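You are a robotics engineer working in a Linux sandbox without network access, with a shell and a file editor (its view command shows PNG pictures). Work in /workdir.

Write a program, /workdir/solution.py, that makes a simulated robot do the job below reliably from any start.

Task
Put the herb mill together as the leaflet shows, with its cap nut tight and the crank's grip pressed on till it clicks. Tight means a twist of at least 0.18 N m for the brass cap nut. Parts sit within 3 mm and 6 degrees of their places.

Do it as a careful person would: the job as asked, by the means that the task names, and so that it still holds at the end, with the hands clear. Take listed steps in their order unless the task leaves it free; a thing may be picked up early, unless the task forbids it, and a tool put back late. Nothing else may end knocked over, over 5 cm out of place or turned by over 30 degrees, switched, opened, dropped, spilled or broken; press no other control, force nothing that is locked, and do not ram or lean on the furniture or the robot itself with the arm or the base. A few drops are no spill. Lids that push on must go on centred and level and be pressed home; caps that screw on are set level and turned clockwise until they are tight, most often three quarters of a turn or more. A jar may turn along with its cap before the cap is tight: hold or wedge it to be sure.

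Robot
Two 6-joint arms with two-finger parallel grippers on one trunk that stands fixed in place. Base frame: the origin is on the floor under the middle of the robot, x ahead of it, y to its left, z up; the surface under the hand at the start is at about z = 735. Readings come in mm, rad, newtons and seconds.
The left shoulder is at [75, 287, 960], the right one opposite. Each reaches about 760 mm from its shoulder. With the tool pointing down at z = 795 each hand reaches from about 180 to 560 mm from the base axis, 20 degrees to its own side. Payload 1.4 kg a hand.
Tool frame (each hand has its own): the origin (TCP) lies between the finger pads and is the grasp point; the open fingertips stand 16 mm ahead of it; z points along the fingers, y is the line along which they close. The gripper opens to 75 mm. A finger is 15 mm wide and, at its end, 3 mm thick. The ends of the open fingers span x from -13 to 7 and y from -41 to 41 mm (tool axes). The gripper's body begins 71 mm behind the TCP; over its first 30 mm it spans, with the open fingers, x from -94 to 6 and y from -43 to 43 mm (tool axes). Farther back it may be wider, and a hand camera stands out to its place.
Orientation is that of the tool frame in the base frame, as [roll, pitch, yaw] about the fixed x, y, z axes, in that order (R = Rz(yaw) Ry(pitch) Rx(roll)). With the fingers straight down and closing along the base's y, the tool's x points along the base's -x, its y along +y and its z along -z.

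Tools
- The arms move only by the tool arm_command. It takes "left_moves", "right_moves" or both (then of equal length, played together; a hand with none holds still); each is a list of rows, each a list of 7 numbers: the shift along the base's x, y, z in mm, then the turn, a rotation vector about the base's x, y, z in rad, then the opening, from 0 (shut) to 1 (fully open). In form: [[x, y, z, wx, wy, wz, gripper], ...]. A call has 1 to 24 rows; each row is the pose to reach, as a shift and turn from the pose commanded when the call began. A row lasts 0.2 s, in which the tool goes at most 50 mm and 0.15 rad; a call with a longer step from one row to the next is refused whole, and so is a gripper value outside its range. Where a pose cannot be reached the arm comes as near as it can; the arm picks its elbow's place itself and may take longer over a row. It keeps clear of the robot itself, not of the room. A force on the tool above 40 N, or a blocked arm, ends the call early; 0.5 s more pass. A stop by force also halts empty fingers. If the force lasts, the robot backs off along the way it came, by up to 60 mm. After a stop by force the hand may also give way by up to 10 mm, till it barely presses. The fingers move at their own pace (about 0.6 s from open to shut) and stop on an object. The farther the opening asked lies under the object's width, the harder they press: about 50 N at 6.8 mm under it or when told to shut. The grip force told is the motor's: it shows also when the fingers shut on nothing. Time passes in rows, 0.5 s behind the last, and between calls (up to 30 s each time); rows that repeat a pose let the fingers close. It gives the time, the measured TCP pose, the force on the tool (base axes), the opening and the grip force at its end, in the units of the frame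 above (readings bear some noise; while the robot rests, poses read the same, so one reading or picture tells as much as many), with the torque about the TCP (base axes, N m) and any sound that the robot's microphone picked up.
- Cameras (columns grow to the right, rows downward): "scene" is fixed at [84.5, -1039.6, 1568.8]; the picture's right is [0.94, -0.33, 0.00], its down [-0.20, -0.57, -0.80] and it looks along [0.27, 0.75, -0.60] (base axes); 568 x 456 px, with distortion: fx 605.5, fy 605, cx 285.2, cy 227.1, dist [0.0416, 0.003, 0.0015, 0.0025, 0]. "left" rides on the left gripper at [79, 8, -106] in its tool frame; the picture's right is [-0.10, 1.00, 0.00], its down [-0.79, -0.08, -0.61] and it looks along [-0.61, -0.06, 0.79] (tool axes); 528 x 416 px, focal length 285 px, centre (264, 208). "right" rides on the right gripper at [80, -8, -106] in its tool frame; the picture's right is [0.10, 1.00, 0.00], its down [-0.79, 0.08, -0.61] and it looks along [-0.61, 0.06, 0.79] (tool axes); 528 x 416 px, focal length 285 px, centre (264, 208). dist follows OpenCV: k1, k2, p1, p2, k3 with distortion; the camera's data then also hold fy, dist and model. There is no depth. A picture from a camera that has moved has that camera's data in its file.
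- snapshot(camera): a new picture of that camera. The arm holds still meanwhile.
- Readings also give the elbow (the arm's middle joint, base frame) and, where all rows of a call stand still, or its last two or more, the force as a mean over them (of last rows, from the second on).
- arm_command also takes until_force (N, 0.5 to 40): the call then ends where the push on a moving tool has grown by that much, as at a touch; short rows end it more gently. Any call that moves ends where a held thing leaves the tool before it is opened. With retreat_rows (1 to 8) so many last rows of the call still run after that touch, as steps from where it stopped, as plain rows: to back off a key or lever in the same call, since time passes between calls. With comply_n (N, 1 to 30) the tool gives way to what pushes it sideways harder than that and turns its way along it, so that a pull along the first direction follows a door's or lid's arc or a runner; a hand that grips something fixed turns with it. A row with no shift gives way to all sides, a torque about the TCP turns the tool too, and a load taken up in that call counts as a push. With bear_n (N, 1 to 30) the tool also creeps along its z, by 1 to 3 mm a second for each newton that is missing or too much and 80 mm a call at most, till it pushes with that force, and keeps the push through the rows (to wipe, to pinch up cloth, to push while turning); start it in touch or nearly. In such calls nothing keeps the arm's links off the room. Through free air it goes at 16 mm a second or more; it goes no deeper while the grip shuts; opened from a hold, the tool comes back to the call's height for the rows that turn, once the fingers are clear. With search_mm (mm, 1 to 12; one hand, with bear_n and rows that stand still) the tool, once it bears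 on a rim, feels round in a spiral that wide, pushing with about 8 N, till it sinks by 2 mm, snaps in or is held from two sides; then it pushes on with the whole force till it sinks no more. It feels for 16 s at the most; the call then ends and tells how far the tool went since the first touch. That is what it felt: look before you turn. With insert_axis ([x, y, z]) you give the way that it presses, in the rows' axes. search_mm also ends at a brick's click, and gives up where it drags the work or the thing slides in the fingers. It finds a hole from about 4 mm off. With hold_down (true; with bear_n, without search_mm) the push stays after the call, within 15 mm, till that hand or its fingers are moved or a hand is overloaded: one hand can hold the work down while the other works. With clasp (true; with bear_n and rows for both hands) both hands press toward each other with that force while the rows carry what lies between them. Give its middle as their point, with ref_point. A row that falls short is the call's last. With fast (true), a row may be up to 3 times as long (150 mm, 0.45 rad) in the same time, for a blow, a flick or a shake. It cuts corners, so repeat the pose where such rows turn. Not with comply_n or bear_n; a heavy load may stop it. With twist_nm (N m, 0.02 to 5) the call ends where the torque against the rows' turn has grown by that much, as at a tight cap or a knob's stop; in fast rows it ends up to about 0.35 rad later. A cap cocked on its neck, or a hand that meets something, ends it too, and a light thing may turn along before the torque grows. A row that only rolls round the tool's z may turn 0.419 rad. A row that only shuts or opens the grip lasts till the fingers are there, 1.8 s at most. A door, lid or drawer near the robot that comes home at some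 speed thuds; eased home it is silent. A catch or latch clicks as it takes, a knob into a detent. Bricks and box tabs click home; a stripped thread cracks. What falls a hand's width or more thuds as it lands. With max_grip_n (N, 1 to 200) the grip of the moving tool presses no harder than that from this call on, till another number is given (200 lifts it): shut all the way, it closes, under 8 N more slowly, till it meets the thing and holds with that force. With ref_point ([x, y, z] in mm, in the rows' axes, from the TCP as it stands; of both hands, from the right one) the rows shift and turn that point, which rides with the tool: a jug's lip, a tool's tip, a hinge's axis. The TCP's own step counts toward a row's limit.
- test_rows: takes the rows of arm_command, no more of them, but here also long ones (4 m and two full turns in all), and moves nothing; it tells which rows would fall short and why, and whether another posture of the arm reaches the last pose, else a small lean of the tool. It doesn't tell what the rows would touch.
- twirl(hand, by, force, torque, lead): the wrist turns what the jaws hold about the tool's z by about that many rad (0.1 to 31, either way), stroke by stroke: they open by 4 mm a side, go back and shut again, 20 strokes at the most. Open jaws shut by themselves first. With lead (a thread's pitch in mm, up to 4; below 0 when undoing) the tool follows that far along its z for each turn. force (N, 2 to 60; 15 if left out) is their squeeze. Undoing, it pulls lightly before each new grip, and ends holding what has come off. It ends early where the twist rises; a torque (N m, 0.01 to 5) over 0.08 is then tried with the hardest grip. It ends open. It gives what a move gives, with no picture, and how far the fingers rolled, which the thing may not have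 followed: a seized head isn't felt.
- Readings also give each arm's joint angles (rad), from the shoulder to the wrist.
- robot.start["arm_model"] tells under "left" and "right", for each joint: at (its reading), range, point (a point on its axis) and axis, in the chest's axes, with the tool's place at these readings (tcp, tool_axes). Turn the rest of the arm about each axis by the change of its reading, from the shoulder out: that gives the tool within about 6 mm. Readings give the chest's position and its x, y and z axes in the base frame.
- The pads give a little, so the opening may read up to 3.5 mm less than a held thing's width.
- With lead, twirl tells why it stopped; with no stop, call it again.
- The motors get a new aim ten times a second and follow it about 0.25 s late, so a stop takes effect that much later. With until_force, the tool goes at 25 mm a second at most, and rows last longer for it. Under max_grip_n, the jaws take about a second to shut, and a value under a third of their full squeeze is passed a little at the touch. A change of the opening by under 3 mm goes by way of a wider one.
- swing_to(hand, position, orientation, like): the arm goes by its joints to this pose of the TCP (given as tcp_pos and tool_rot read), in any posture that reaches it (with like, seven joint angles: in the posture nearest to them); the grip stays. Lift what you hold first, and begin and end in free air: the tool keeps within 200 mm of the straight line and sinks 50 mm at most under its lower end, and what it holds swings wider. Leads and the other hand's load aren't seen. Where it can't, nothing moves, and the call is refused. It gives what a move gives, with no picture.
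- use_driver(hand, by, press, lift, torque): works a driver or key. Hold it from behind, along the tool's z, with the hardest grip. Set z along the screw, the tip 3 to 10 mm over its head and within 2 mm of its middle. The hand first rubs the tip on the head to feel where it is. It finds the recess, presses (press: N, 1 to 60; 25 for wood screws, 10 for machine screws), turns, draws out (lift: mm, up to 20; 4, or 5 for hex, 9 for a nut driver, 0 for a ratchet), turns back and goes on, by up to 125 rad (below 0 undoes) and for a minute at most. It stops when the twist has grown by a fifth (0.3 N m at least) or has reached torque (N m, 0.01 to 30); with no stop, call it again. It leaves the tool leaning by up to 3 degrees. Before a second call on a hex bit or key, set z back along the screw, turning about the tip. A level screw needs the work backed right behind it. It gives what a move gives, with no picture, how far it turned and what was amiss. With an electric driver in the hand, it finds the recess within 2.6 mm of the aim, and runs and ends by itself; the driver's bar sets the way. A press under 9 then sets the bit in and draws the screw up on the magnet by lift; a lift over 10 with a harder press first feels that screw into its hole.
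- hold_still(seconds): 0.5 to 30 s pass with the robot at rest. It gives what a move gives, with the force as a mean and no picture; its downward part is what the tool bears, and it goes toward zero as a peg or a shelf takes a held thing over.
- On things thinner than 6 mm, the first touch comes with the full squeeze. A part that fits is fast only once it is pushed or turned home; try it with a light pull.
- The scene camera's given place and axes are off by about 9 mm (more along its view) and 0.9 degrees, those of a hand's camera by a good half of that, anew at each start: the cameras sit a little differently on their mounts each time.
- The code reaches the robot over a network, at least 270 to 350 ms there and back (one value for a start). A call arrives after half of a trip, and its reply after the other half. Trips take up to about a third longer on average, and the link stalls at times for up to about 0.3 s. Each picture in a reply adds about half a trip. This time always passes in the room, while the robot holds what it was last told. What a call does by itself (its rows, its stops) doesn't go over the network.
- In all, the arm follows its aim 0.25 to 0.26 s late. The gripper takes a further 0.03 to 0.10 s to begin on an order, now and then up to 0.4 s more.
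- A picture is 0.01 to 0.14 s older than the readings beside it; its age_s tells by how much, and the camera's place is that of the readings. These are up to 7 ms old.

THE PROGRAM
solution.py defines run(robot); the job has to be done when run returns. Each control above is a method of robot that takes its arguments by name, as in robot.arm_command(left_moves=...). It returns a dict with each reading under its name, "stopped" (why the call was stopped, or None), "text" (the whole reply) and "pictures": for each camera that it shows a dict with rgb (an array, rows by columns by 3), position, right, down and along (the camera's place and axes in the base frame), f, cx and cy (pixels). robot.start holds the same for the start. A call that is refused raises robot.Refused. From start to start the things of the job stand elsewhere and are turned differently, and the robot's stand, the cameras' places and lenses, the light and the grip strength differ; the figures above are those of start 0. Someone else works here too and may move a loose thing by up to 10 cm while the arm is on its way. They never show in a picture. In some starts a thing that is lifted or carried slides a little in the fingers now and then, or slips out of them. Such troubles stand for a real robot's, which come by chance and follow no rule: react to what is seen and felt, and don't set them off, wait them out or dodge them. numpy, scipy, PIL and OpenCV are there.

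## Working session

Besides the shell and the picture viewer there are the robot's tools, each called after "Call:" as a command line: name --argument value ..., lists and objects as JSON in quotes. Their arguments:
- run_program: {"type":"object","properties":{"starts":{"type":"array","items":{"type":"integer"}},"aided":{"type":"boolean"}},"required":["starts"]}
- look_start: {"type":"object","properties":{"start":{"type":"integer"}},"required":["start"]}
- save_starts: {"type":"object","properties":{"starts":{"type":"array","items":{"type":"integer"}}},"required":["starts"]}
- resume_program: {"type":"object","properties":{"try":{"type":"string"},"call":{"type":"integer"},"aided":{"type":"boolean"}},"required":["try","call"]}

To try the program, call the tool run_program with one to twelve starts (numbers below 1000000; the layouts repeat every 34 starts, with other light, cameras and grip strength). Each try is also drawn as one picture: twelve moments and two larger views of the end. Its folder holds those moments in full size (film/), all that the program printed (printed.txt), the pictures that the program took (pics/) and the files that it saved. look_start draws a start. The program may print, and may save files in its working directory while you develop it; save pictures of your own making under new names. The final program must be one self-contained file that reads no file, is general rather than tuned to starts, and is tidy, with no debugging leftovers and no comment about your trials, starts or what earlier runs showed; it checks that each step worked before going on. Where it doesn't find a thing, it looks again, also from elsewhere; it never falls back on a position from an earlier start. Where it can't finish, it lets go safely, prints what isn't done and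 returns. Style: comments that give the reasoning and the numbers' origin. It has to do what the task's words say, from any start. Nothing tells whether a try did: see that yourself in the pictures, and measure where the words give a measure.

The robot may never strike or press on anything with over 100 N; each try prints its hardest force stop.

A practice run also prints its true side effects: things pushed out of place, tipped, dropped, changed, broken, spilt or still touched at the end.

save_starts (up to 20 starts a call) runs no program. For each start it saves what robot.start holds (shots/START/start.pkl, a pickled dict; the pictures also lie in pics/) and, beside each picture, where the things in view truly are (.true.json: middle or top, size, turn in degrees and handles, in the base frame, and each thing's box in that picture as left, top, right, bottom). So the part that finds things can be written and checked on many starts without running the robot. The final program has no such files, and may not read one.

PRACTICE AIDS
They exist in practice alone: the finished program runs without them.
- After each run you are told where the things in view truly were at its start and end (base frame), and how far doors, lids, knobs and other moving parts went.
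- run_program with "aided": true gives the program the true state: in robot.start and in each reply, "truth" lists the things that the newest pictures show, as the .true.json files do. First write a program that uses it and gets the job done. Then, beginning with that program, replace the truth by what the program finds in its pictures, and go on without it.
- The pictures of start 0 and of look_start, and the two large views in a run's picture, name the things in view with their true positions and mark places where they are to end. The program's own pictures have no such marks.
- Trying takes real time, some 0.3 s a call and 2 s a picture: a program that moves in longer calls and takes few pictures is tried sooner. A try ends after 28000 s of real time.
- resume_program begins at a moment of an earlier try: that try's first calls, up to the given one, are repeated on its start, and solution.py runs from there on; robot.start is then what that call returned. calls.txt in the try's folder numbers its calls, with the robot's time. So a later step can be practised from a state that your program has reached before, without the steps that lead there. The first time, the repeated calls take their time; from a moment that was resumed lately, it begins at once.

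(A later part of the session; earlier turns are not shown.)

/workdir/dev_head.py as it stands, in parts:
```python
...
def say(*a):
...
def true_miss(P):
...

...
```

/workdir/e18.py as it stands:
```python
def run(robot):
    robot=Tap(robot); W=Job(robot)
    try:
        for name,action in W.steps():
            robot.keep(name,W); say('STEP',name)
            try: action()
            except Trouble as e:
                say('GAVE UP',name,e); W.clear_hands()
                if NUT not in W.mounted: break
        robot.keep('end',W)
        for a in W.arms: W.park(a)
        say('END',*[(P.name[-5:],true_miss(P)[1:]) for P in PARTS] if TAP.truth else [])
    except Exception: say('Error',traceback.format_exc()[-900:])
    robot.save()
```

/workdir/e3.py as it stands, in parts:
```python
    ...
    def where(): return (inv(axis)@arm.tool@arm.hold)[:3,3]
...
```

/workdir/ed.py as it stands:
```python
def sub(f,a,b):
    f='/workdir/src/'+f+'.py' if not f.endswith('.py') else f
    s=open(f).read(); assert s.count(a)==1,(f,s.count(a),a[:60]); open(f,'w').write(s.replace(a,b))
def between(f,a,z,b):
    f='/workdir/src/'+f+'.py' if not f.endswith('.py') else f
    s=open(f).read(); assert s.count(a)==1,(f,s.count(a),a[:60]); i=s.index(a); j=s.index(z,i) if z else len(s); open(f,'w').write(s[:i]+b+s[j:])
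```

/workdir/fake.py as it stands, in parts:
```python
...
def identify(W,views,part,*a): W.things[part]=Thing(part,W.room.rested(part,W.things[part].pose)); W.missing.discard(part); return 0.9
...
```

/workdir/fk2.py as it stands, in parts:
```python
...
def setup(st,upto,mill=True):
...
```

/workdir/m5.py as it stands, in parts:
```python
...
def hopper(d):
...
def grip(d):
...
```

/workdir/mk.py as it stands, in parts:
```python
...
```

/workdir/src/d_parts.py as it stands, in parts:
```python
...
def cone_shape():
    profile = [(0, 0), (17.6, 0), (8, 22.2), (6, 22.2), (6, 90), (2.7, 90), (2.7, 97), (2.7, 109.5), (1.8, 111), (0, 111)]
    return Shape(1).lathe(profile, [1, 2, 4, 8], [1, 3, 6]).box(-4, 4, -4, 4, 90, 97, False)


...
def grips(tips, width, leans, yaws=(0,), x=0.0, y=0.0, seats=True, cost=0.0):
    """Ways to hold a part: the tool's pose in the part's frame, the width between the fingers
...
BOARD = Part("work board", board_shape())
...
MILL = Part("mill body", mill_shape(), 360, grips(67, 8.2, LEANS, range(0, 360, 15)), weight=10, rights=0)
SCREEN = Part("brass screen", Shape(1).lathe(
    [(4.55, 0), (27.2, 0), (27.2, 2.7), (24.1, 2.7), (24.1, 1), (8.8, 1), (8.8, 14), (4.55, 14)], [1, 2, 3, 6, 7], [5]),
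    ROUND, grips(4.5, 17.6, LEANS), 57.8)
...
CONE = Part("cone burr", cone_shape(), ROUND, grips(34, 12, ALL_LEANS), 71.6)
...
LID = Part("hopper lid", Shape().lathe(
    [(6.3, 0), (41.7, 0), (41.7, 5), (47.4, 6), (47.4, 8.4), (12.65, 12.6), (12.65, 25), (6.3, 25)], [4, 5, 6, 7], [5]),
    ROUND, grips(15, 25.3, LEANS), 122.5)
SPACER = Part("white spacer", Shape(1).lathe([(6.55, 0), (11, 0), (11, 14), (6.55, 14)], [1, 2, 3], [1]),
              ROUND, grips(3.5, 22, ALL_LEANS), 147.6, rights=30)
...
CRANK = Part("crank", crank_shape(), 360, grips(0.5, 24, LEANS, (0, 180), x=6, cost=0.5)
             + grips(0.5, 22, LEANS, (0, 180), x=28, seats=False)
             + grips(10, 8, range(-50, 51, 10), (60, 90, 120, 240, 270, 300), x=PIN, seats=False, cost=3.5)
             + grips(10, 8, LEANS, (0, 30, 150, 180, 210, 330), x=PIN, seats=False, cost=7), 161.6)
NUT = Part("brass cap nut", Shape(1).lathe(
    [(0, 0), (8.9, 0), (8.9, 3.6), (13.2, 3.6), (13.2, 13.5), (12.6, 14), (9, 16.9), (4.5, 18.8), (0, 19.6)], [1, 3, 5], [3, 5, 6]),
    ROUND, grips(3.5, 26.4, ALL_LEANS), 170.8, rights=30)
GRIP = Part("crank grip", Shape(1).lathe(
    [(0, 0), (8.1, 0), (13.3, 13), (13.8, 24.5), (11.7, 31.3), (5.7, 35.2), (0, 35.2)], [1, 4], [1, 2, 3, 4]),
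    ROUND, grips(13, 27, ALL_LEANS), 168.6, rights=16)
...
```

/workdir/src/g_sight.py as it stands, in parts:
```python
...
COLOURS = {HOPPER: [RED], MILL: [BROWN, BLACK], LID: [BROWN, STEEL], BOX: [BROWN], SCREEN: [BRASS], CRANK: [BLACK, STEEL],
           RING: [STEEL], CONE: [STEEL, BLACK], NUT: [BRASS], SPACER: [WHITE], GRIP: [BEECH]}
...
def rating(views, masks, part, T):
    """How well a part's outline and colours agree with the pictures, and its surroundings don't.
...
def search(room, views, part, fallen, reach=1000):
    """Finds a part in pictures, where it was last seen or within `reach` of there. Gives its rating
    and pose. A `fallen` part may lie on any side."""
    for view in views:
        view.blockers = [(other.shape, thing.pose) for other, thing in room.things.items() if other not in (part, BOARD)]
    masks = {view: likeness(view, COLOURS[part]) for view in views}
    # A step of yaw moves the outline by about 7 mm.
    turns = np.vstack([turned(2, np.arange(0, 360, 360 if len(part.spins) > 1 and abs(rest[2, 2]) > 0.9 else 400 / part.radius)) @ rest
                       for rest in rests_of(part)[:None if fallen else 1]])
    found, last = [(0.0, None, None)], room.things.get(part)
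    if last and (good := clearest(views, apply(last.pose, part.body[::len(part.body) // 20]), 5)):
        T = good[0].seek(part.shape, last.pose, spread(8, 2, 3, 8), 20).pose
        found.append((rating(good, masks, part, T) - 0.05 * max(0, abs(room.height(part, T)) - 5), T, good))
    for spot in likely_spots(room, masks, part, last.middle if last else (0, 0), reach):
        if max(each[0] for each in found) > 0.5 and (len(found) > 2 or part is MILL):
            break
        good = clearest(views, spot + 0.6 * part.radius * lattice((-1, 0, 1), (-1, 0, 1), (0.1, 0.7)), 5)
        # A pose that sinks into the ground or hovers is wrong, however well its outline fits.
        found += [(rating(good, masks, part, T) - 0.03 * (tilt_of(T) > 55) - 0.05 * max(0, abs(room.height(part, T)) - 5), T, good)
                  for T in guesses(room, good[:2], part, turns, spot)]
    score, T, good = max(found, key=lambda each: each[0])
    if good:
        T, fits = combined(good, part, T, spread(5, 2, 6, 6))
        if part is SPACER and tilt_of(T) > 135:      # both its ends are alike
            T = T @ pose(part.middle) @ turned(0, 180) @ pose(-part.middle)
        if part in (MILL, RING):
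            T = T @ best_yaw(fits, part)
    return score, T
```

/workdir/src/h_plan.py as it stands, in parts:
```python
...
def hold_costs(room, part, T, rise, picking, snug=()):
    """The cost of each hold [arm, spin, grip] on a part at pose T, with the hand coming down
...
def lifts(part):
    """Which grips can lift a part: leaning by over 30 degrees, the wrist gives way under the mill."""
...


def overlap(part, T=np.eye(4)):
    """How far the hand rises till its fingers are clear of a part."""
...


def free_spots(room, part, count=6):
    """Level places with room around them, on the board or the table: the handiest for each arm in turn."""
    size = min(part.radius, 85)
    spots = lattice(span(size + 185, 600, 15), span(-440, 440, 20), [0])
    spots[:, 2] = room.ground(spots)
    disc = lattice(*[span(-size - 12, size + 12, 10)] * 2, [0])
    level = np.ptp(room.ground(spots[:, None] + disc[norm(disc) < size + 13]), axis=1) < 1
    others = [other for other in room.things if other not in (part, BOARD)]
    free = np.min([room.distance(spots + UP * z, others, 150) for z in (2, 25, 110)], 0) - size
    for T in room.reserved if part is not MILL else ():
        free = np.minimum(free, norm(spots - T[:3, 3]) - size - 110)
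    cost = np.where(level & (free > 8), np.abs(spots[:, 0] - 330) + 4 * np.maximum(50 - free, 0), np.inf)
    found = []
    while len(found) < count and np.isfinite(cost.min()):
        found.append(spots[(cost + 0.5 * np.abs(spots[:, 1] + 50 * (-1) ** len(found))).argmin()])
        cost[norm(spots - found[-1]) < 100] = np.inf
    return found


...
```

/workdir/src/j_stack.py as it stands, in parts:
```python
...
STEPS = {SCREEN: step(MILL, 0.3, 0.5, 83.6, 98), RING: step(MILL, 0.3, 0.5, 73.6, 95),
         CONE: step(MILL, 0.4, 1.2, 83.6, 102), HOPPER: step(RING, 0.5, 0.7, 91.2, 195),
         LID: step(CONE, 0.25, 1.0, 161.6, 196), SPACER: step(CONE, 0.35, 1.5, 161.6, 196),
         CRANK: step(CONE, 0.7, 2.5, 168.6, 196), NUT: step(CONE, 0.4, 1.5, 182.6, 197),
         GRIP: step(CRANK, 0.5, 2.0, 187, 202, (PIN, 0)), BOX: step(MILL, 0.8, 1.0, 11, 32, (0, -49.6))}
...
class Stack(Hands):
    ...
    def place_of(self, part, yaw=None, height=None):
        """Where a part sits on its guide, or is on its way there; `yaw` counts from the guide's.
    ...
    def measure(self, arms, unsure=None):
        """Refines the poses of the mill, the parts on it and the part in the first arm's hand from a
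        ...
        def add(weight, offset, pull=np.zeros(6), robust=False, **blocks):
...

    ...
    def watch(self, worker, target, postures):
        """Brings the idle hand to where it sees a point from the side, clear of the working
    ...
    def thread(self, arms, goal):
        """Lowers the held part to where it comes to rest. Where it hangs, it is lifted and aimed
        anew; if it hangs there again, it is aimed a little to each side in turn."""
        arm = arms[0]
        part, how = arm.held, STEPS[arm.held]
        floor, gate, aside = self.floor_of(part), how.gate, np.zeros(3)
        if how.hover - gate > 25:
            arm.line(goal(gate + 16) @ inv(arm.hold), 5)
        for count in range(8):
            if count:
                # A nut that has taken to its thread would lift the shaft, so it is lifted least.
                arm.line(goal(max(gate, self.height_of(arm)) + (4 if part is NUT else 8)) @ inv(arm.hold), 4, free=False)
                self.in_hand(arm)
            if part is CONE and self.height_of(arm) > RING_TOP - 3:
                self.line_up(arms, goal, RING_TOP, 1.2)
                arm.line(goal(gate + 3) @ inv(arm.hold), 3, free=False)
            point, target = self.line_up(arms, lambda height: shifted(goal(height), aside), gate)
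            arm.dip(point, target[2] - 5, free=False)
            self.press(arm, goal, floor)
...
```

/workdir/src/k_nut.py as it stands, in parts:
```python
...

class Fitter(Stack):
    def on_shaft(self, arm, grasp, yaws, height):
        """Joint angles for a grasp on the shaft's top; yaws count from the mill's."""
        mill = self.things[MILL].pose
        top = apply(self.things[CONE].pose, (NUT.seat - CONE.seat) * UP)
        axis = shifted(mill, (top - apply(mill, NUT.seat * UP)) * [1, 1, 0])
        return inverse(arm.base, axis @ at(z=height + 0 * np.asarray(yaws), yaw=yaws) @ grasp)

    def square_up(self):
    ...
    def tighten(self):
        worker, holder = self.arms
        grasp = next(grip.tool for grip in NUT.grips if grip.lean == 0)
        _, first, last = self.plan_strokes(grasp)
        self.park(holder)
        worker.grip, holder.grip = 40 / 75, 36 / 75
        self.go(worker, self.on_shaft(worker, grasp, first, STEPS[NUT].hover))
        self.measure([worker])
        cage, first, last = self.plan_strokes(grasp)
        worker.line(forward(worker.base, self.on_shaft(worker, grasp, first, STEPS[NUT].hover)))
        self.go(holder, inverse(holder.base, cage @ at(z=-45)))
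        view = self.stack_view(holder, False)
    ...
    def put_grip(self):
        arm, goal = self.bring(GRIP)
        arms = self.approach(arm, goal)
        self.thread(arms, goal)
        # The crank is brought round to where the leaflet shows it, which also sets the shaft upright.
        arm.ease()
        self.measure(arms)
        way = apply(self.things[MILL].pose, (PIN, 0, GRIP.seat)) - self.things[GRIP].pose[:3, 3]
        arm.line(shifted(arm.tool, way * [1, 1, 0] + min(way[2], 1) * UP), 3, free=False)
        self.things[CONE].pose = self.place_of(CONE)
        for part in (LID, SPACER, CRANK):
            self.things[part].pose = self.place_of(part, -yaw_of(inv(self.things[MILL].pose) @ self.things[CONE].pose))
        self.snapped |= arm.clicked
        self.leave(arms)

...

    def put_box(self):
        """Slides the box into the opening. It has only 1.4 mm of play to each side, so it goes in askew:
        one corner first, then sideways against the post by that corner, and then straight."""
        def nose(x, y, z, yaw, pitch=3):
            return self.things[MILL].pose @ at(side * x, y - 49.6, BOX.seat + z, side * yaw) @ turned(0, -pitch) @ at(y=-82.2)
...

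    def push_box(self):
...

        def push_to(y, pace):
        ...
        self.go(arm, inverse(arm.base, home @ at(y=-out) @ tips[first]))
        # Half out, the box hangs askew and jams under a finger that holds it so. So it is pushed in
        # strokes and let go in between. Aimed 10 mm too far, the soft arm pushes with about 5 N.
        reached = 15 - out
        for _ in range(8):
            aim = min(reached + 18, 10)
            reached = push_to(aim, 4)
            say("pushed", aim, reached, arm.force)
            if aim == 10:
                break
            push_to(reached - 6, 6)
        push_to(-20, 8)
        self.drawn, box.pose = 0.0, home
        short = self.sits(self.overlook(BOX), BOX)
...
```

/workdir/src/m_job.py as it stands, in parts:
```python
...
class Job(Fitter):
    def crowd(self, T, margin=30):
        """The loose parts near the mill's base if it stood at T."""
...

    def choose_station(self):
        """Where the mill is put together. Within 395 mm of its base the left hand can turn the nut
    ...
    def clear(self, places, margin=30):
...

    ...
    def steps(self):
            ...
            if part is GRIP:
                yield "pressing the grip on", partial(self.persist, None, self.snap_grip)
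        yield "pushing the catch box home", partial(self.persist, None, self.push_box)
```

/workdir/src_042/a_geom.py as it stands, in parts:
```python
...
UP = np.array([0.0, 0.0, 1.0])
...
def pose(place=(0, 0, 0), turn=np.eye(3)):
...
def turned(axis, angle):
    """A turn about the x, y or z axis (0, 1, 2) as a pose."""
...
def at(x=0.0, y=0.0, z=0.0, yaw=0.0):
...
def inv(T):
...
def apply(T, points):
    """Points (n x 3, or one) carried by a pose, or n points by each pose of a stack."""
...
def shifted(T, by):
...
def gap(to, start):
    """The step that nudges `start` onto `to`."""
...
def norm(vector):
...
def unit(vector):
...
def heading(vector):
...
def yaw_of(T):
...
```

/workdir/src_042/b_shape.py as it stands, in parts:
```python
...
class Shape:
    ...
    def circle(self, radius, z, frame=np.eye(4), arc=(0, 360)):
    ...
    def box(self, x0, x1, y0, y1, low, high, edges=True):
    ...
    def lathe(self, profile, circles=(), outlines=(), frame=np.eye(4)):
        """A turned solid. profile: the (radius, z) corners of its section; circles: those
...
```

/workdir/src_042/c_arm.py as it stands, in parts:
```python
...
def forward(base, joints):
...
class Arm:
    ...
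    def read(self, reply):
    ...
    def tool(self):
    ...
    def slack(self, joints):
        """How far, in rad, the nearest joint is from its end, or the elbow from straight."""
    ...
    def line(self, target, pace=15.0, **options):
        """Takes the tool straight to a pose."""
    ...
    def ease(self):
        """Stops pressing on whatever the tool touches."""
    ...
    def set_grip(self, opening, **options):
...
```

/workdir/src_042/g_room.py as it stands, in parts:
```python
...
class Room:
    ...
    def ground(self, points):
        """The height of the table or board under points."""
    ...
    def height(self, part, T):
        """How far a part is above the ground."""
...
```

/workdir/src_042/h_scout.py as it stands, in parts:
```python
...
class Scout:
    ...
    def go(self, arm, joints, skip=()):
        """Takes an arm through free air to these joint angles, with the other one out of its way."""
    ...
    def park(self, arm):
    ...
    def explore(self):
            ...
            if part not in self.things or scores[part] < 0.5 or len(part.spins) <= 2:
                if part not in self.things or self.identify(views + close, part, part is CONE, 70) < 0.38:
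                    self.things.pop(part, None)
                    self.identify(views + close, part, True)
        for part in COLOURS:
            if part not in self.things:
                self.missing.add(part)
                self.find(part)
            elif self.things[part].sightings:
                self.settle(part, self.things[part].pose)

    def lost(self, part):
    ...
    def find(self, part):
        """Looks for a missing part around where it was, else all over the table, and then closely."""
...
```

View /workdir/v/a.png

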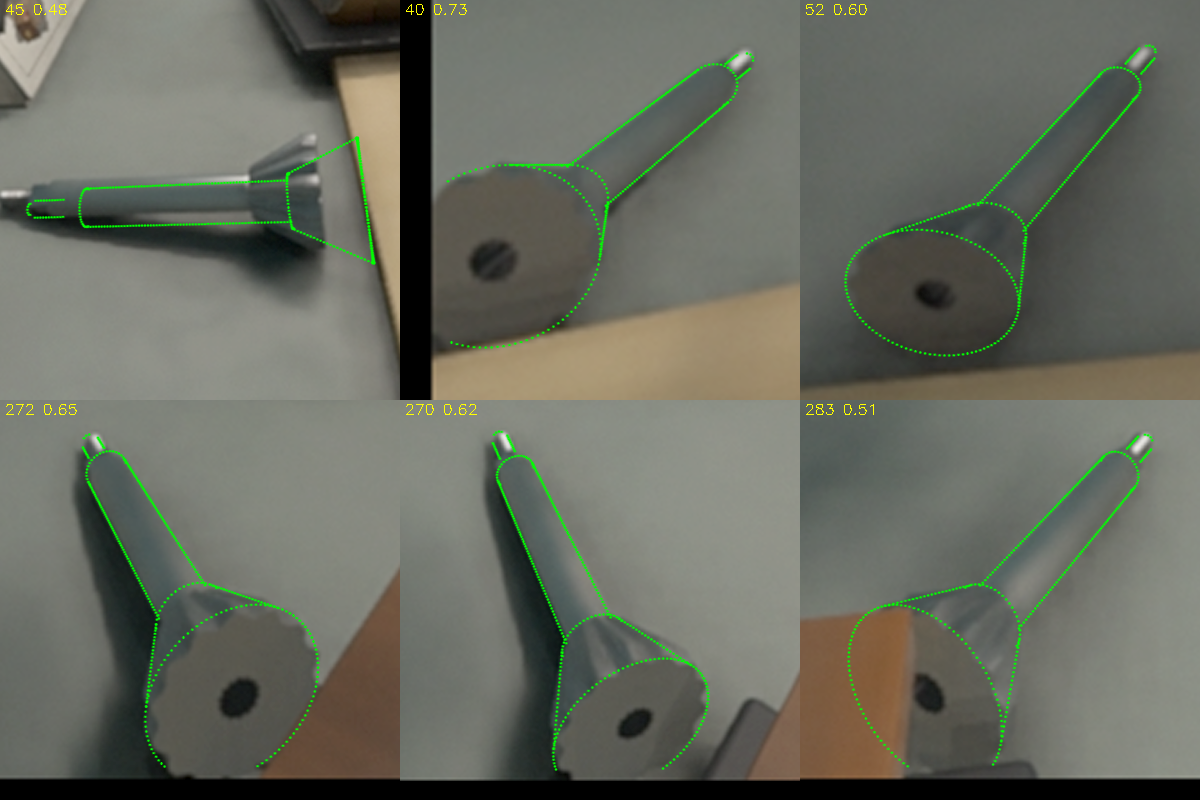

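```bash
cd /workdir && export OPENBLAS_NUM_THREADS=1; cp -r src src_043; cat > /tmp/p.py <<'E'
exec(open('/workdir/ed.py').read())
sub('d_parts',"""    return Shape(1).lathe(profile, [1, 2, 4, 8], [1, 3, 6]).box(-4, 4, -4, 4, 90, 97, False)""",
"""    return Shape(1).lathe(profile, [1, 2, 4, 8], [1, 3, 6]).box(-4, 4, -4, 4, 90, 97, False).circle(3.3, 0)""")
sub('h_plan',"""    level = np.ptp(room.ground(spots[:, None] + disc[norm(disc) < size + 13]), axis=1) < 1
""","""    level = np.ptp(room.ground(spots[:, None] + disc[norm(disc) < size + 13]), axis=1) < 1
    # The table ends just in front of the board, and 150 mm beyond its ends.
    x, y, _ = apply(inv(room.things[BOARD].pose), spots).T
    level &= (x - size > -145) & (x + size < 240) & (np.abs(y) + size < 540)
""")
sub('g_sight',"""        found.append((rating(good, masks, part, T) - 0.05 * max(0, abs(room.height(part, T)) - 5), T, good))
""","""        # Having been seen there before counts for a little.
        found.append((rating(good, masks, part, T) + 0.04 - 0.05 * max(0, abs(room.height(part, T)) - 5), T, good))
""")
between('h_scout',"""                if part not in self.things or self.identify(views + close, part, part is CONE, 70) < 0.38:""","""            elif self.things[part].sightings:""",
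"""                if part not in self.things or self.identify(views + close, part, part is CONE, 70) < 0.38:
                    if self.identify(views + close, part, True) < 0.38:
                        self.missing.add(part)
        for part in COLOURS:
            if part not in self.things:
                self.find(part)
            elif part in self.missing:
                with suppress(Trouble):     # it is looked for again when its turn comes
                    self.find(part)
""")
sub('j_stack',"""        for count in range(8):
            if count:
                # A nut""","""        # A grip that hangs again and again is askew in the fingers, and had better be taken anew.
        for count in range(4 if part is GRIP else 8):
            if count:
                # A nut""")
between('k_nut',"""        # The crank is brought round to where the leaflet shows it, which also""","""        self.snapped |= arm.clicked""","")
sub('k_nut',"""    def put_box(self):""",'''    def straighten(self):
        """Tightening has pushed the crank round by some degrees, and pressing on the grip has levered
        the shaft toward it. The left hand takes the nut and sets both right. It draws the shaft past
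        upright, since the crank's weight brings it back by the lid's play in the hopper."""
        arm, yaws = self.arms[0], np.arange(0, 360, 10)
        postures = self.on_shaft(arm, NUT_GRASP, yaws, STEPS[NUT].hover)
        yaw = yaws[np.nanargmin(np.abs(postures[:, 5]) + 9 * (arm.slack(postures) < 0.05))]
        self.park(self.arms[1])
        arm.grip = 44 / 75
        self.go(arm, self.on_shaft(arm, NUT_GRASP, yaw, STEPS[NUT].hover))
        arms = self.watch(arm, self.things[NUT].middle, [arm.joints, self.on_shaft(arm, NUT_GRASP, yaw, NUT.seat)])
        self.measure(arms)
        for past in (2.5, 4, 5.5, None):
            self.measure(arms)
            crank = inv(self.things[MILL].pose) @ self.things[CRANK].pose
            say("straight?", crank[:2, 3], yaw_of(crank), self.shares, true_miss(NUT), true_miss(CRANK))
            if not past or (past > 2.5 and norm(crank[:2, 3]) < 2 and abs(yaw_of(crank)) < 1.8):
                return
            arm.line(forward(arm.base, self.on_shaft(arm, NUT_GRASP, yaw, NUT.seat)), 5)
            arm.set_grip(0, max_grip_n=200)
            before = arm.tool
            if 23 < arm.opening < 29:
                way = -past * unit(crank[:3, 3] * [1, 1, 0] + [2, 0, 0]) * np.clip(norm(crank[:2, 3]) / 2, 0.5, 1)
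                arm.line(self.things[MILL].pose @ at(*way[:2], NUT.seat, yaw - yaw_of(crank)) @ NUT_GRASP, 2, free=False)
            turn = turned(2, np.degrees(gap(arm.tool, before)[5]))
            arm.ease()
            arm.set_grip(44)
            arm.line(shifted(arm.tool, 26 * UP), 10)
            self.things[CONE].pose = self.place_of(CONE) @ turn
            self.things[CRANK].pose = self.things[MILL].pose @ at(z=CRANK.seat, yaw=yaw_of(crank)) @ turn
            for part in (LID, SPACER, NUT, GRIP):
                self.things[part].pose = self.place_of(part)

    def put_box(self):''')
sub('k_nut',"""        grasp = next(grip.tool for grip in NUT.grips if grip.lean == 0)
""","""        grasp = NUT_GRASP
""")
sub('k_nut',"""class Fitter(Stack):""","""NUT_GRASP = next(grip.tool for grip in NUT.grips if grip.lean == 0)


class Fitter(Stack):""")
between('k_nut',"""        # Half out, the box hangs askew""","""        push_to(-20, 8)""","""        # Half out, the box hangs askew and jams under a finger that holds it so. So it is pushed in
        # strokes and let go in between. Aimed 10 mm too far, the soft arm pushes with about 5 N;
        # the box is home when the finger stays that far behind.
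        reached = 15 - out
        for _ in range(10):
            aim = min(reached + 18, max(reached + 12, 10), 26)
            reached = push_to(aim, 4)
            say("pushed", aim, reached, arm.force)
            if aim >= 10 and (aim - reached > 8 or aim == 26):
                break
            push_to(reached - 6, 6)
""")
sub('m_job',"""                yield "pressing the grip on", partial(self.persist, None, self.snap_grip)
""","""                yield "pressing the grip on", partial(self.persist, None, self.snap_grip)
                yield "setting the crank straight", partial(self.persist, None, self.straighten)
""")
E
python3 /tmp/p.py; cat fake.py fk2.py; grep -n "def circle" -A8 src/b_shape.py
```

```text
# kinematic stand-in for the robot: catches coding errors and planning dead ends
import sys,pickle,inspect,os,json,glob,time
os.makedirs('/tmp/fk',exist_ok=True)
exec(compile(open('/workdir/solution.py').read(),'solution.py','exec'))
def truth_of(s):
    T={}
    for f in sorted(glob.glob(f'/workdir/shots/{s}/pics/*.true.json')):
        j=json.load(open(f)); j=j if isinstance(j,list) else j.get('things',j)
        for t in j: T[t['name']]=t
    return T
class Fake:
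    class Refused(Exception): pass
    def __init__(s,start):
        s.start=pickle.load(open(f'/workdir/shots/{start}/start.pkl','rb')); s.r={k:v for k,v in s.start.items() if k!='pictures'}; s.r['stopped']=None
        s.start['truth']=list(truth_of(start).values()); s.rows=0
        s.T={h:pose(s.r[h+'_tcp_pos'],Rotation.from_euler('xyz',s.r[h+'_tool_rot']).as_matrix()) for h in BASES}; s.w={h:0 for h in BASES}
    def out(s,h,T):
        s.T[h]=T; s.r[h+'_tcp_pos']=T[:3,3]; s.r[h+'_tool_rot']=Rotation.from_matrix(T[:3,:3]).as_euler('xyz'); s.r[h+'_moment']=[0,0,0.5]; return dict(s.r)
    def arm_command(s,**k):
        h='left' if 'left_moves' in k else 'right'; R=np.array(k[h+'_moves']); assert len(R)<=24 and not np.isnan(R).any(); s.rows+=len(R)+4
        P=nudged(s.T[h],np.vstack([np.zeros(6),R[:,:6]])); d=gap(P[1:],P[:-1]); assert norm(d[:,:3]).max()<=50.01 and norm(d[:,3:]).max()<=0.1501,d
        F={f.function:f.frame.f_locals for f in inspect.stack(0)}
        if R[-1,6]>0: s.w[h]=0
        elif 'stroke' in F: s.w[h]=25.6 if h=='left' else 18
        elif 'square_up' in F: s.w[h]=7
        elif 'snap_grip' in F: s.w[h]=41
        elif 'take' in F: s.w[h]=F['take']['hop'].grip.width-0.5
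        s.r[h+'_opening']=max(75*R[-1,6],s.w[h]); r=s.out(h,P[-1])
        if 'put_grip' in F and 'press' in F: r['heard']='snap'
        return r
    def swing_to(s,hand,position,orientation,like): return s.out(hand,pose(position,Rotation.from_euler('xyz',orientation).as_matrix()))
    def snapshot(s,camera): return dict(pictures={camera:s.start['pictures'][camera]})
def seek(self,shape,T,known,reach,depths=(0,),expected=None):
    return SimpleNamespace(pose=T if expected is None else expected,share=0.9,length=500,weight=spread(1,1,1,1),pull=np.zeros(6),view=self)
View.seek=seek; DRAG*=0; STIFFNESS*=1000; Tap.flush=lambda s:0; cv2.imencode=lambda *a:(0,0)
def explore(W):
    T=TAP.truth
    for a in W.arms: a.resync(); a.follow(park_of(a),40)
    b=T.get('mill work board') or dict(centre=[440,0],yaw=-90); W.things[BOARD]=Thing(BOARD,at(*b['centre'][:2],735,b['yaw']+90))
    l=T.get('mill leaflet'); W.things[LEAFLET]=Thing(LEAFLET,at(*l['centre'][:2],735,l['yaw']+90) if l else W.things[BOARD].pose@at(360))
    for k,P in enumerate(PARTS+[MILL]):
        if P.name not in T: T[P.name]=dict(centre=[330,-420+40*k,750],yaw=0,tilt=0); print('unseen',P.name)
        X=tpose(T[P.name],P)
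        if T[P.name]['tilt']>60: X=at(*T[P.name]['centre'],T[P.name]['yaw']-85)@turned(1,90)@pose(-P.middle)
        for f in os.environ.get('FLIP','').split(','):
            if f and P.name.endswith(f.split(':')[0]): X=at(*T[P.name]['centre'],float(f.split(':')[2]))@turned(1,float(f.split(':')[1]))@turned(2,90*(P is RING))@pose(-P.middle)
        W.things[P]=Thing(P,W.room.rested(P,X))
        if T[P.name]['tilt']==43: W.things[P]=Thing(P,at(*T[P.name]['centre'])@turned(1,41)@pose(-P.middle))
Scout.explore=explore
def identify(W,views,part,*a): W.things[part]=Thing(part,W.room.rested(part,W.things[part].pose)); W.missing.discard(part); return 0.9
Scout.identify=identify
if __name__=='__main__':
    os.chdir('/tmp/fk')
    for st in map(int,sys.argv[1:]):
        t=time.time(); r=Fake(st); run(r); print('##',st,'calls',len(TAP.log),'robot s',r.rows//5,'cpu',int(time.time()-t))
        print('\n'.join(l[:150] for l in TAP.lines if any(w in l for w in (('TROUBLE','Error','GAVE','draw','station') if os.environ.get('Q') else ('TROUBLE','==','Error','station','holder','push ','GAVE','squeezed')))))
        if 'Error' in TAP.lines[-1]: print(TAP.lines[-1])
# sets a fake job up at a given step, with the earlier parts teleported into the mill
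exec(open('/workdir/fake.py').read().split("if __name__")[0])
os.chdir('/tmp/fk')
def setup(st,upto,mill=True):
    r=Tap(Fake(st)); W=Job(r); W.explore()
    if mill: W.place_mill()
    for P in PARTS:
        if P is upto: break
        W.things[P]=Thing(P,W.place_of(P,0)); W.mounted.append(P); W.things[P].pose=W.place_of(P,0)
    return W
def why(W,arm,J,opening=None,load=None,snug=()):
    c,r=arm_spheres(arm,J,opening,load); o=W.other(arm)
    d={p.name:round(float((W.room.distance(c,[p],80)-r).min()),1) for p in W.things}
    d['fixed']=round(float((W.room.fixed_distance(c)-r).min()),1); d['table']=round(float((c[:,2]-735-r).min()),1); d['other']=round(float(apart((c,r),arm_spheres(o,o.joints))),1)
    return {k:v for k,v in d.items() if v<4}
def holds_why(W,P,T=None,sel=lambda g:True):
    T=W.things[P].pose if T is None else T
    for a in W.arms:
      for sp in P.spins:
        for k,g in enumerate(P.grips):
            if not sel(g): continue
            t=T@sp@g.tool; J=inverse(a.base,np.array([t,shifted(t,overlap(P,T)*way_out(t)),t@at(z=-70)])); s=a.slack(J)
            if s[0]>-0.15: print(a.hand,k,g.lean,g.width,'slack',s,J[s.argmin()],[why(W,a,j,open_for(g)) if not np.isnan(j).any() else None for j in J])
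37:    def circle(self, radius, z, frame=np.eye(4), arc=(0, 360)):
38-        first, last = np.radians(arc)
39-        angle = first + (last - first) * self._along(radius * (last - first))[:, 0]
40-        cos, sin, zero = np.cos(angle), np.sin(angle), 0 * angle
41-        return self._edge(apply(frame, np.c_[radius * cos, radius * sin, z + zero]),
42-                          np.c_[-sin, cos, zero] @ frame[:3, :3].T)
43-
44-    def convex(self, corners):
45-        planes = planes_of(corners)
```

```bash
cd /workdir && export OPENBLAS_NUM_THREADS=1; python3 mk.py e18.py; cat > /tmp/a.py <<'E'
exec(open('/workdir/fk2.py').read())
W=setup(32,SCREEN,False)
st=W.choose_station(); print(st[:3,3],yaw_of(st),[p.name for p in W.crowd(st)], W.things[MILL].pose[:3,3],yaw_of(W.things[MILL].pose),W.things[BOARD].pose[:3,3])
W.room.reserved.append(st); W.clear([st])
for T in (W.things[MILL].pose,st):
    c=np.where(lifts(MILL),hold_costs(W.room,MILL,T,overlap(MILL),True),np.inf); print([(s,int(heading(MILL.grips[k].tool[:3,1])),MILL.grips[k].lean,round(c[s,0,k],1)) for s in (0,1) for k in np.argsort(c[s,0])[:12] if np.isfinite(c[s,0,k])])
print(free_spots(W.room,MILL))
print({p.name:t.middle for p,t in W.things.items()})
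E
python3 /tmp/a.py; Q=1 python3 fake.py 32 5 | tail -12
```

```text
[370. 100. 744.] -142.5 ['brass screen', 'ring burr', 'cone burr', 'red hopper', 'white spacer'] [ 574. -123.  744.] -24.000000000000004 [ 445. -130.  735.]
[(1, 90, 30, np.float64(1.5)), (1, 105, 30, np.float64(1.5)), (1, 120, 30, np.float64(1.5)), (1, 135, 30, np.float64(1.5)), (1, 149, 30, np.float64(1.5)), (1, 165, 30, np.float64(1.5)), (1, 180, 30, np.float64(1.8)), (1, 14, -20, np.float64(2.7)), (1, -105, -20, np.float64(3.6)), (1, 14, -30, np.float64(5.5)), (1, -105, -30, np.float64(6.5))]
[(0, 105, 0, np.float64(0.0)), (0, 120, 0, np.float64(0.0)), (0, 135, 0, np.float64(0.0)), (0, 149, 0, np.float64(0.0)), (0, 165, 0, np.float64(0.0)), (0, 180, 0, np.float64(0.0)), (0, -150, 0, np.float64(0.0)), (0, -165, 0, np.float64(0.0)), (0, -135, 0, np.float64(0.0)), (0, -105, 0, np.float64(0.0)), (0, -75, 0, np.float64(0.0)), (0, -90, 0, np.float64(0.0)), (1, -105, 20, np.float64(1.0)), (1, -90, 20, np.float64(1.0)), (1, -75, 20, np.float64(1.0)), (1, -120, 20, np.float64(1.0)), (1, -45, 20, np.float64(1.0)), (1, -30, 20, np.float64(1.0)), (1, -59, 20, np.float64(1.0)), (1, -90, 30, np.float64(1.5)), (1, -105, 30, np.float64(1.5)), (1, -59, 30, np.float64(1.5)), (1, -14, 30, np.float64(1.5)), (1, -30, 30, np.float64(1.5))]
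[array([450.,  80., 744.])]
{'work board': array([ 445. , -130. ,  745.5]), 'leaflet': array([ 805. , -130. ,  867.5]), 'brass screen': array([421.4, -79.9, 751. ]), 'ring burr': array([351.8, -60. , 759.2]), 'cone burr': array([ 466.2, -440. ,  799.5]), 'red hopper': array([354.1, 339.7, 760.6]), 'hopper lid': array([ 573. , -370. ,  756.5]), 'white spacer': array([332., 240., 751.]), 'crank': array([ 438. , -257. ,  756.7]), 'brass cap nut': array([ 389. , -294. ,  753.8]), 'crank grip': array([ 573. , -506. ,  761.6]), 'catch box': array([ 352. , -184. ,  763.4]), 'mill body': array([ 574. , -123. ,  785.8])}
## 32 calls 1146 robot s 1741 cpu 40
[4 1/1] station [370. 100. 744.] -142 ['brass screen', 'ring burr', 'cone burr', 'red hopper', 'white spacer']
## 5 calls 728 robot s 1225 cpu 39
[4 0/41] station [410. 140. 744.] -135 ['brass screen']
```

```bash
cd /workdir && export OPENBLAS_NUM_THREADS=1; nproc; seq 0 33 | xargs -P $(nproc) -I{} sh -c 'Q=1 timeout 400 python3 fake.py {} > /tmp/fk_{}.txt 2>&1'; for i in $(seq 0 33); do grep -v "station\|unseen" /tmp/fk_$i.txt | cut -c1-160 | head -6; done
```

```text
2
Still running in the background as job /tmp/bash_jobs.1000/c0c9aca14a56 (pid 6657).
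```

```bash
cd /workdir && cat src/a_geom.py src/f_calib.py; sed -n 1,181p src/b_shape.py; python3 -c "import pyflakes; print(pyflakes.__version__)"; python3 -V
```

```text
import copy
import itertools
from contextlib import suppress
from functools import cache, cached_property, partial, reduce
from types import SimpleNamespace

import cv2
import numpy as np
from scipy.spatial import ConvexHull
from scipy.spatial.distance import cdist
from scipy.spatial.transform import Rotation

# ---------------------------------------------------------------------------
# Poses: 4x4 matrices in mm, singly or in stacks. Angles are in degrees, except for
# joint angles and rotation vectors.
# ---------------------------------------------------------------------------

UP = np.array([0.0, 0.0, 1.0])


def rodrigues(vector):
    return Rotation.from_rotvec(np.array(vector, float)).as_matrix()


def rotvec(matrix):
    return Rotation.from_matrix(matrix).as_rotvec()


def pose(place=(0, 0, 0), turn=np.eye(3)):
    out = np.zeros(max(np.shape(place)[:-1], np.shape(turn)[:-2], key=len) + (4, 4))
    out[..., :3, :3], out[..., :3, 3], out[..., 3, 3] = turn, place, 1
    return out


def turned(axis, angle):
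    """A turn about the x, y or z axis (0, 1, 2) as a pose."""
    angle = np.radians(angle)
    out = pose(np.zeros(np.shape(angle) + (3,)))
    i, j = (axis + 1) % 3, (axis + 2) % 3
    out[..., i, i] = out[..., j, j] = np.cos(angle)
    out[..., j, i], out[..., i, j] = np.sin(angle), -np.sin(angle)
    return out


def at(x=0.0, y=0.0, z=0.0, yaw=0.0):
    return pose(np.stack(np.broadcast_arrays(x, y, z), -1)) @ turned(2, yaw)


def inv(T):
    back = np.swapaxes(T[..., :3, :3], -1, -2)
    return pose(-(back @ T[..., :3, 3:])[..., 0], back)


def apply(T, points):
    """Points (n x 3, or one) carried by a pose, or n points by each pose of a stack."""
    moved = np.asarray(points, float) @ np.swapaxes(T[..., :3, :3], -1, -2)
    return moved + (T[..., None, :3, 3] if np.ndim(points) > 1 else T[..., :3, 3])


def shifted(T, by):
    return pose(T[..., :3, 3] + by, T[..., :3, :3])


def nudged(T, step):
    """T shifted by step[:3] and turned about its own origin by step[3:] (outer axes)."""
    return pose(T[..., :3, 3] + step[..., :3], rodrigues(step[..., 3:]) @ T[..., :3, :3])


def gap(to, start):
    """The step that nudges `start` onto `to`."""
    turn = to[..., :3, :3] @ np.swapaxes(start[..., :3, :3], -1, -2)
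    return np.concatenate([to[..., :3, 3] - start[..., :3, 3], rotvec(turn.reshape(-1, 3, 3)).reshape(turn.shape[:-1])], -1)


def norm(vector):
    return np.sqrt(np.einsum("...i,...i", vector, vector))


def unit(vector):
    return np.asarray(vector, float) / np.maximum(norm(vector), 1e-9)[..., None]


def span(first, last, step):
    return np.linspace(first, last, int(np.ceil(norm(np.subtract(last, first).reshape(-1)) / step)) + 1)


def lattice(*axes):
    """All combinations of the values, one a row."""
    return np.stack(np.meshgrid(*axes, indexing="ij"), -1).reshape(-1, len(axes)).astype(float)


def thinned(points, spacing):
    return points[np.unique(np.round(points / spacing), axis=0, return_index=True)[1]]


def wrap(angle, period=360.0):
    return (angle + period / 2) % period - period / 2


def heading(vector):
    return np.degrees(np.arctan2(vector[..., 1], vector[..., 0]))


def yaw_of(T):
    return np.degrees(np.arctan2(T[..., 1, 0] - T[..., 0, 1], T[..., 0, 0] + T[..., 1, 1]))


def tilt_of(T):
    return np.degrees(np.arccos(np.clip(T[..., 2, 2], -1, 1)))


def swing_between(a, b):
    """The least rotation that takes direction a to direction b."""
    axis = np.cross(a, b)
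    return rodrigues(unit(axis) * np.arctan2(norm(axis), np.dot(a, b)))


# ---------------------------------------------------------------------------
# Calibration. The readings are off by a few degrees and the cameras sit loosely. Both errors
# stay the same within a start, so they follow from seeing the same things from several poses.
# ---------------------------------------------------------------------------

ERROR_SIZES = np.radians([1.0, 1.3, 1.4, 2.2, 1.4, 1.8, 0.001, 0.3, 0.4, 0.8, 0.001, 0.001])     # offsets, sags


class Thing:
    """A part at one place, with the pictures that show it there."""

    def __init__(self, part, T, known=spread(200, 8, 10, 60)):
        self.part, self.pose, self.sightings = part, T, []
        self.guess, self.known = T, known       # unless told otherwise: on the table, the board or its edge

    @property
    def middle(self):
        return apply(self.pose, self.part.middle)

    def saw(self, fit):
        """Keeps a fit, in the camera's axes. The arm model leaves the camera's place open by
        0.6 mm and 0.15 degrees, which is added to the fit's own doubt."""
        back = inv(fit.view.camera)
        axes = np.kron(np.eye(2), back[:3, :3])
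        local = back @ fit.pose
        doubt = axes @ np.linalg.inv(fit.weight + spread(100, 100, 60, 60)) @ axes.T
        lever = np.eye(6)
        lever[:3, 3:] = np.cross(local[:3, 3], np.eye(3))
        shake = lever @ np.linalg.inv(spread(0.6, 0.6, 0.15, 0.15)) @ lever.T
        self.sightings.append(SimpleNamespace(
            arm=fit.view.arm, motor=fit.view.motor, local=local, lean=doubt @ axes @ fit.pull,
            scale=np.linalg.cholesky(np.linalg.inv(doubt + shake)).T))


def find_mount(view):
    """Places the camera on its hand by the open fingers' outline. It may sit 15 mm from where
    it is said to be, but is turned by only half a degree."""
    arm, shape = view.arm, finger_edges(view.arm.opening)
    hulls, view.hulls = view.hulls, []
    sight = unit(view.tool[:3, 3] - view.eye)
    tries = sorted((view.slide(shape, shifted(view.tool, sight * far), 40) for far in np.arange(-16, 16.1, 1.5)),
                   key=lambda found: -found[0])
    fit = max((view.fit(shape, T, spread(8, 8, 0.3, 0.3), (4, 3, 3, 2, 2, 1.5, 1.5)) for _, T in tries[:3]),
              key=lambda fit: fit.share)
    view.hulls = hulls
    if fit.share > 0.6:
        arm.mount = arm.mount_seen = inv(fit.pose) @ view.camera
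    return fit.share > 0.6


def adjust(arms, things, rounds=3):
    """Finds the joint errors, camera mounts and poses of things that agree best with all
    sightings (Gauss-Newton; a sighting that disagrees with the rest counts less)."""
    things = [thing for thing in things if thing.sightings]
    seen = [(k, s) for k, thing in enumerate(things) for s in thing.sightings]
    which, side = np.array([k for k, _ in seen]), np.array([arms.index(s.arm) for _, s in seen])
    motor, local, lean, scale = (np.array([getattr(s, key) for _, s in seen]) for key in ("motor", "local", "lean", "scale"))
    bases, rows = np.array([arm.base for arm in arms])[side], np.arange(len(seen))

    def misfit(step):
        """The sightings' residuals if all arms (18 numbers) and all things (6) take this step."""
        errors = np.array([arm.errors for arm in arms])[side] + step[:12]
        mounts = np.array([pose(step[12:15], rodrigues(step[15:18])) @ arm.mount for arm in arms])[side]
        poses = nudged(np.array([thing.pose for thing in things]), step[18:])[which]
        cameras = forward(bases, true_joints(motor, errors)) @ mounts
        return (scale @ (gap(inv(cameras) @ poses, local) - lean)[..., None])[..., 0]

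    for _ in range(rounds):
        residual = misfit(np.zeros(24))
        slopes = np.stack([(misfit(1e-5 * step) - residual) / 1e-5 for step in np.eye(24)], -1)
        J = np.zeros((len(seen), 6, 36 + 6 * len(things)))
        for k in range(24):
            J[rows, :, 18 * side + k if k < 18 else 18 + 6 * which + k] = slopes[..., k]
        trust = 1 / np.sqrt(1 + (residual ** 2).sum(1) / max(20, 3 * np.median((residual ** 2).sum(1))))
        J, residual = (J * trust[:, None, None]).reshape(6 * len(seen), -1), (residual * trust[:, None]).ravel()
        # The fingers fix the mount about the TCP.
        known = [np.r_[ERROR_SIZES ** -2.0, spread(0.5, 0.5, 0.4, 0.4).diagonal()] for arm in arms]
        known += [thing.known.diagonal() for thing in things]
        back = [np.r_[USUAL_ERRORS - arm.errors, gap(arm.mount_seen @ inv(arm.mount), np.eye(4))] for arm in arms]
        back += [gap(thing.guess, thing.pose) for thing in things]
        known, back = np.concatenate(known), np.concatenate(back)
        step = np.linalg.solve(J.T @ J + np.diag(known), known * back - J.T @ residual)
        for arm, own in zip(arms, step[:36].reshape(2, 18)):
            arm.errors = arm.errors + own[:12]
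            arm.mount = pose(own[12:15], rodrigues(own[15:])) @ arm.mount
        for thing, own in zip(things, step[36:].reshape(-1, 6)):
            thing.pose = nudged(thing.pose, own)
    return norm(misfit(np.zeros(24)))


# ---------------------------------------------------------------------------
# Shapes: the edges that a camera can see of a thing, and its solids, which hide edges
# and stand in the hand's way.
# ---------------------------------------------------------------------------

def planes_of(corners):
    return np.unique(ConvexHull(corners).equations.round(5), axis=0)


class Shape:
    def __init__(self, spacing=1.5):
        self.spacing = spacing
        self.points = np.zeros((0, 3))
        self.tangents = np.zeros((0, 3))
        self.curved = []                    # turned surfaces: their outline depends on the view
        self.solids = []                    # each gives the signed distance of points
        self.cloud = np.zeros((0, 3))       # points that span the solids

    def _edge(self, points, tangents):
        self.points = np.vstack([self.points, points])
        self.tangents = np.vstack([self.tangents, tangents])
        return self

    def _along(self, length):
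        count = max(2, int(length / self.spacing + 0.37))
        return (np.arange(count)[:, None] + 0.5) / count

    def lines(self, *corners):
        for a, b in zip(np.array(corners, float), np.array(corners[1:], float)):
            share = self._along(norm(b - a))
            self._edge(a + share * (b - a), np.tile(unit(b - a), (len(share), 1)))
        return self

    def loop(self, corners, z):
        return self.lines(*[(x, y, z) for x, y in [*corners, corners[0]]])

    def circle(self, radius, z, frame=np.eye(4), arc=(0, 360)):
        first, last = np.radians(arc)
        angle = first + (last - first) * self._along(radius * (last - first))[:, 0]
        cos, sin, zero = np.cos(angle), np.sin(angle), 0 * angle
        return self._edge(apply(frame, np.c_[radius * cos, radius * sin, z + zero]),
                          np.c_[-sin, cos, zero] @ frame[:3, :3].T)

    def convex(self, corners):
        planes = planes_of(corners)
        self.solids.append(lambda X: (planes[:, :3] @ X.T + planes[:, 3:]).max(0))
        self.cloud = np.vstack([self.cloud, corners])
        return self

    def prism(self, corners, low, high, edges=True):
        if edges:
            self.loop(corners, low).loop(corners, high)
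            for x, y in corners if len(corners) == 4 else ():
                self.lines((x, y, low), (x, y, high))
        return self.convex([(x, y, z) for x, y in corners for z in (low, high)])

    def box(self, x0, x1, y0, y1, low, high, edges=True):
        return self.prism(rectangle(x0, x1, y0, y1), low, high, edges)

    def lathe(self, profile, circles=(), outlines=(), frame=np.eye(4)):
        """A turned solid. profile: the (radius, z) corners of its section; circles: those
        corners that show as an edge; outlines: those sides (from corner i to the next)
        whose outline shows."""
        profile = np.array(profile, float)
        for i in circles:
            self.circle(*profile[i], frame)
        for i in outlines:
            a, b = profile[i], profile[i + 1]
            self.curved.append((frame, a + self._along(norm(b - a)) * (b - a), unit(b - a)[::-1] * [1, -1]))
        # The section's distance field, as a raster of 0.2 mm.
        low, high = np.array([-20, profile[:, 1].min() - 20]), profile.max(0) + 20
        section = np.zeros(np.round((high - low) * 5 + 1).astype(int)[::-1], np.uint8)
        across = np.where(profile[:, :1] == 0, profile - [20, 0], profile)
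        cv2.fillPoly(section, [np.round((across - low) * 5).astype(np.int32)], 1)
        field = (cv2.distanceTransform(1 - section, cv2.DIST_L2, 5) - cv2.distanceTransform(section, cv2.DIST_L2, 5)) / 5
        back = inv(frame)

        def distance(X):
            x, y, z = back[:3, :3] @ X.T + back[:3, 3:]
            r = np.sqrt(x * x + y * y)
            col, row = np.minimum(r, high[0]), np.clip(z, low[1], high[1])
            beyond = np.maximum(r - col, np.abs(z - row))
            return field[((row - low[1]) * 5 + 0.4).astype(int), ((col - low[0]) * 5 + 0.4).astype(int)] + beyond + 0.2
        self.solids.append(distance)
        rings = [apply(turned(2, np.arange(0, 360, 22.5)), (r, 0, z)) for r, z in profile]
        self.cloud = np.unique(np.vstack([self.cloud, apply(frame, np.vstack(rings))]).round(2), axis=0)
        return self

    def contour(self, eye, most=None):
        """The edge points that this shape shows to an eye, and at each the normal of the plane
        through the eye that touches the edge. For speed, `most` thins them out."""
        points, normals = [self.points], [np.cross(self.tangents, self.points - eye)]
        for frame, samples, (n_r, n_z) in self.curved:
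            local = apply(inv(frame), eye)
            cos = (n_r * samples[:, 0] + n_z * (samples[:, 1] - local[2])) / (n_r * np.hypot(*local[:2]) + 1e-9)
            r, z, cos = np.c_[samples, cos][np.abs(cos) < 0.97].T
            for side in (-1, 1):
                angle = np.arctan2(local[1], local[0]) + side * np.arccos(cos)
                c, s = np.cos(angle), np.sin(angle)
                points.append(apply(frame, np.c_[r * c, r * s, z]))
                normals.append(np.c_[n_r * c, n_r * s, n_z + 0 * c] @ frame[:3, :3].T)
        points, normals = np.vstack(points), np.vstack(normals)
        if most and most < len(points):
            points, normals = (rows[np.arange(most) * len(rows) // most] for rows in (points, normals))
        shown = ~self.hides(points, eye)
        return points[shown], normals[shown]

    @cached_property
    def bounds(self):
        return np.array([self.cloud.min(0), self.cloud.max(0)])

    @cached_property
    def middle(self):
        return self.bounds.mean(0)

    @cached_property
    def radius(self):
        return norm(self.cloud - self.middle).max()

    def distance(self, points):
        return reduce(np.minimum, (solid(points) for solid in self.solids))

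    def hides(self, points, eye, margin=-0.35):
        """Which of the points this shape hides from the eye: rays are probed every 1.5 mm."""
        hidden = np.zeros(len(points), bool)
        rays = unit(eye - points)
        ends = (self.bounds[..., None] + [[[-2]], [[2]]] - points.T) / np.where(np.abs(rays) < 1e-6, 1e-6, rays).T
        near, far = np.maximum(ends.min(0).max(0), 0), np.minimum(ends.max(0).min(0), norm(eye - points))
        steps = np.arange(0.7, min(200, (far - near).max(initial=0)), 1.5)
        ray, step = np.nonzero(near[:, None] + steps < far[:, None])
        if len(ray):
            hidden[ray[self.distance(points[ray] + rays[ray] * (near[ray] + steps[step])[:, None]) < margin]] = True
        return hidden


class Group:
    """Shapes in poses, which show as one."""
    spacing = 1.5

    def __init__(self, members):
        self.members = members

    def contour(self, eye, most=None):
        found = []
        for shape, T in self.members:
            points, normals = shape.contour(apply(inv(T), eye), most)
            rows = np.c_[apply(T, points), normals @ T[:3, :3].T][::round(2 / shape.spacing)]
            for other, place in self.members:
                if other is not shape:
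                    rows = rows[~other.hides(apply(inv(place), rows[:, :3]), apply(inv(place), eye))]
            found.append(rows)
        return np.hsplit(np.vstack(found), 2)


def rectangle(x0, x1, y0, y1):
    return [(x0, y0), (x1, y0), (x1, y1), (x0, y1)]


def finger_pieces(opening):
    """The fingers as convex pieces in the tool frame: plates with a straight edge at +x and
    a slanting one at -x that thicken outward (measured in the hand cameras)."""
    sections = [(16.3, -8.5, 5.1, 0.0, 2.8), (-11.0, -30.5, 5.4, 1.0, 7.4), (-44.6, -62.0, 5.6, 2.0, 21.4),
                (-58.0, -94.0, 6.0, 2.0, 22.0)]
    return [np.array([(x, side * (y + opening / 2), z) for z, x0, x1, *ys in pair for x in (x0, x1) for y in ys])
            for side in (-1, 1) for pair in zip(sections, sections[1:])]


def hand_pieces(opening):
    return finger_pieces(opening) + [np.array(list(itertools.product((-94, 6), (-50, 50), (-100, -58))), float)]


def finger_edges(opening):
    """The open fingers' outline as the hand's own camera sees it."""
    shape = Shape(2.0).convex(np.eye(4, 3))
    for side in (-1, 1):
        outline = np.array([(-45, 1.8, -28.3), (-8.5, 0, 15.3), (5.1, 0, 16.4), (5.1, 2.8, 16.4),
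                            (5.4, 7.4, -10.9), (5.6, 21.4, -44.6)])
        shape.lines(*(outline + [0, opening / 2, 0]) * [1, side, 1])
    return shape


Python 3.13.15Traceback (most recent call last):
  File "<string>", line 1, in <module>
    import pyflakes; print(pyflakes.__version__)
    ^^^^^^^^^^^^^^^
ModuleNotFoundError: No module named 'pyflakes'
```

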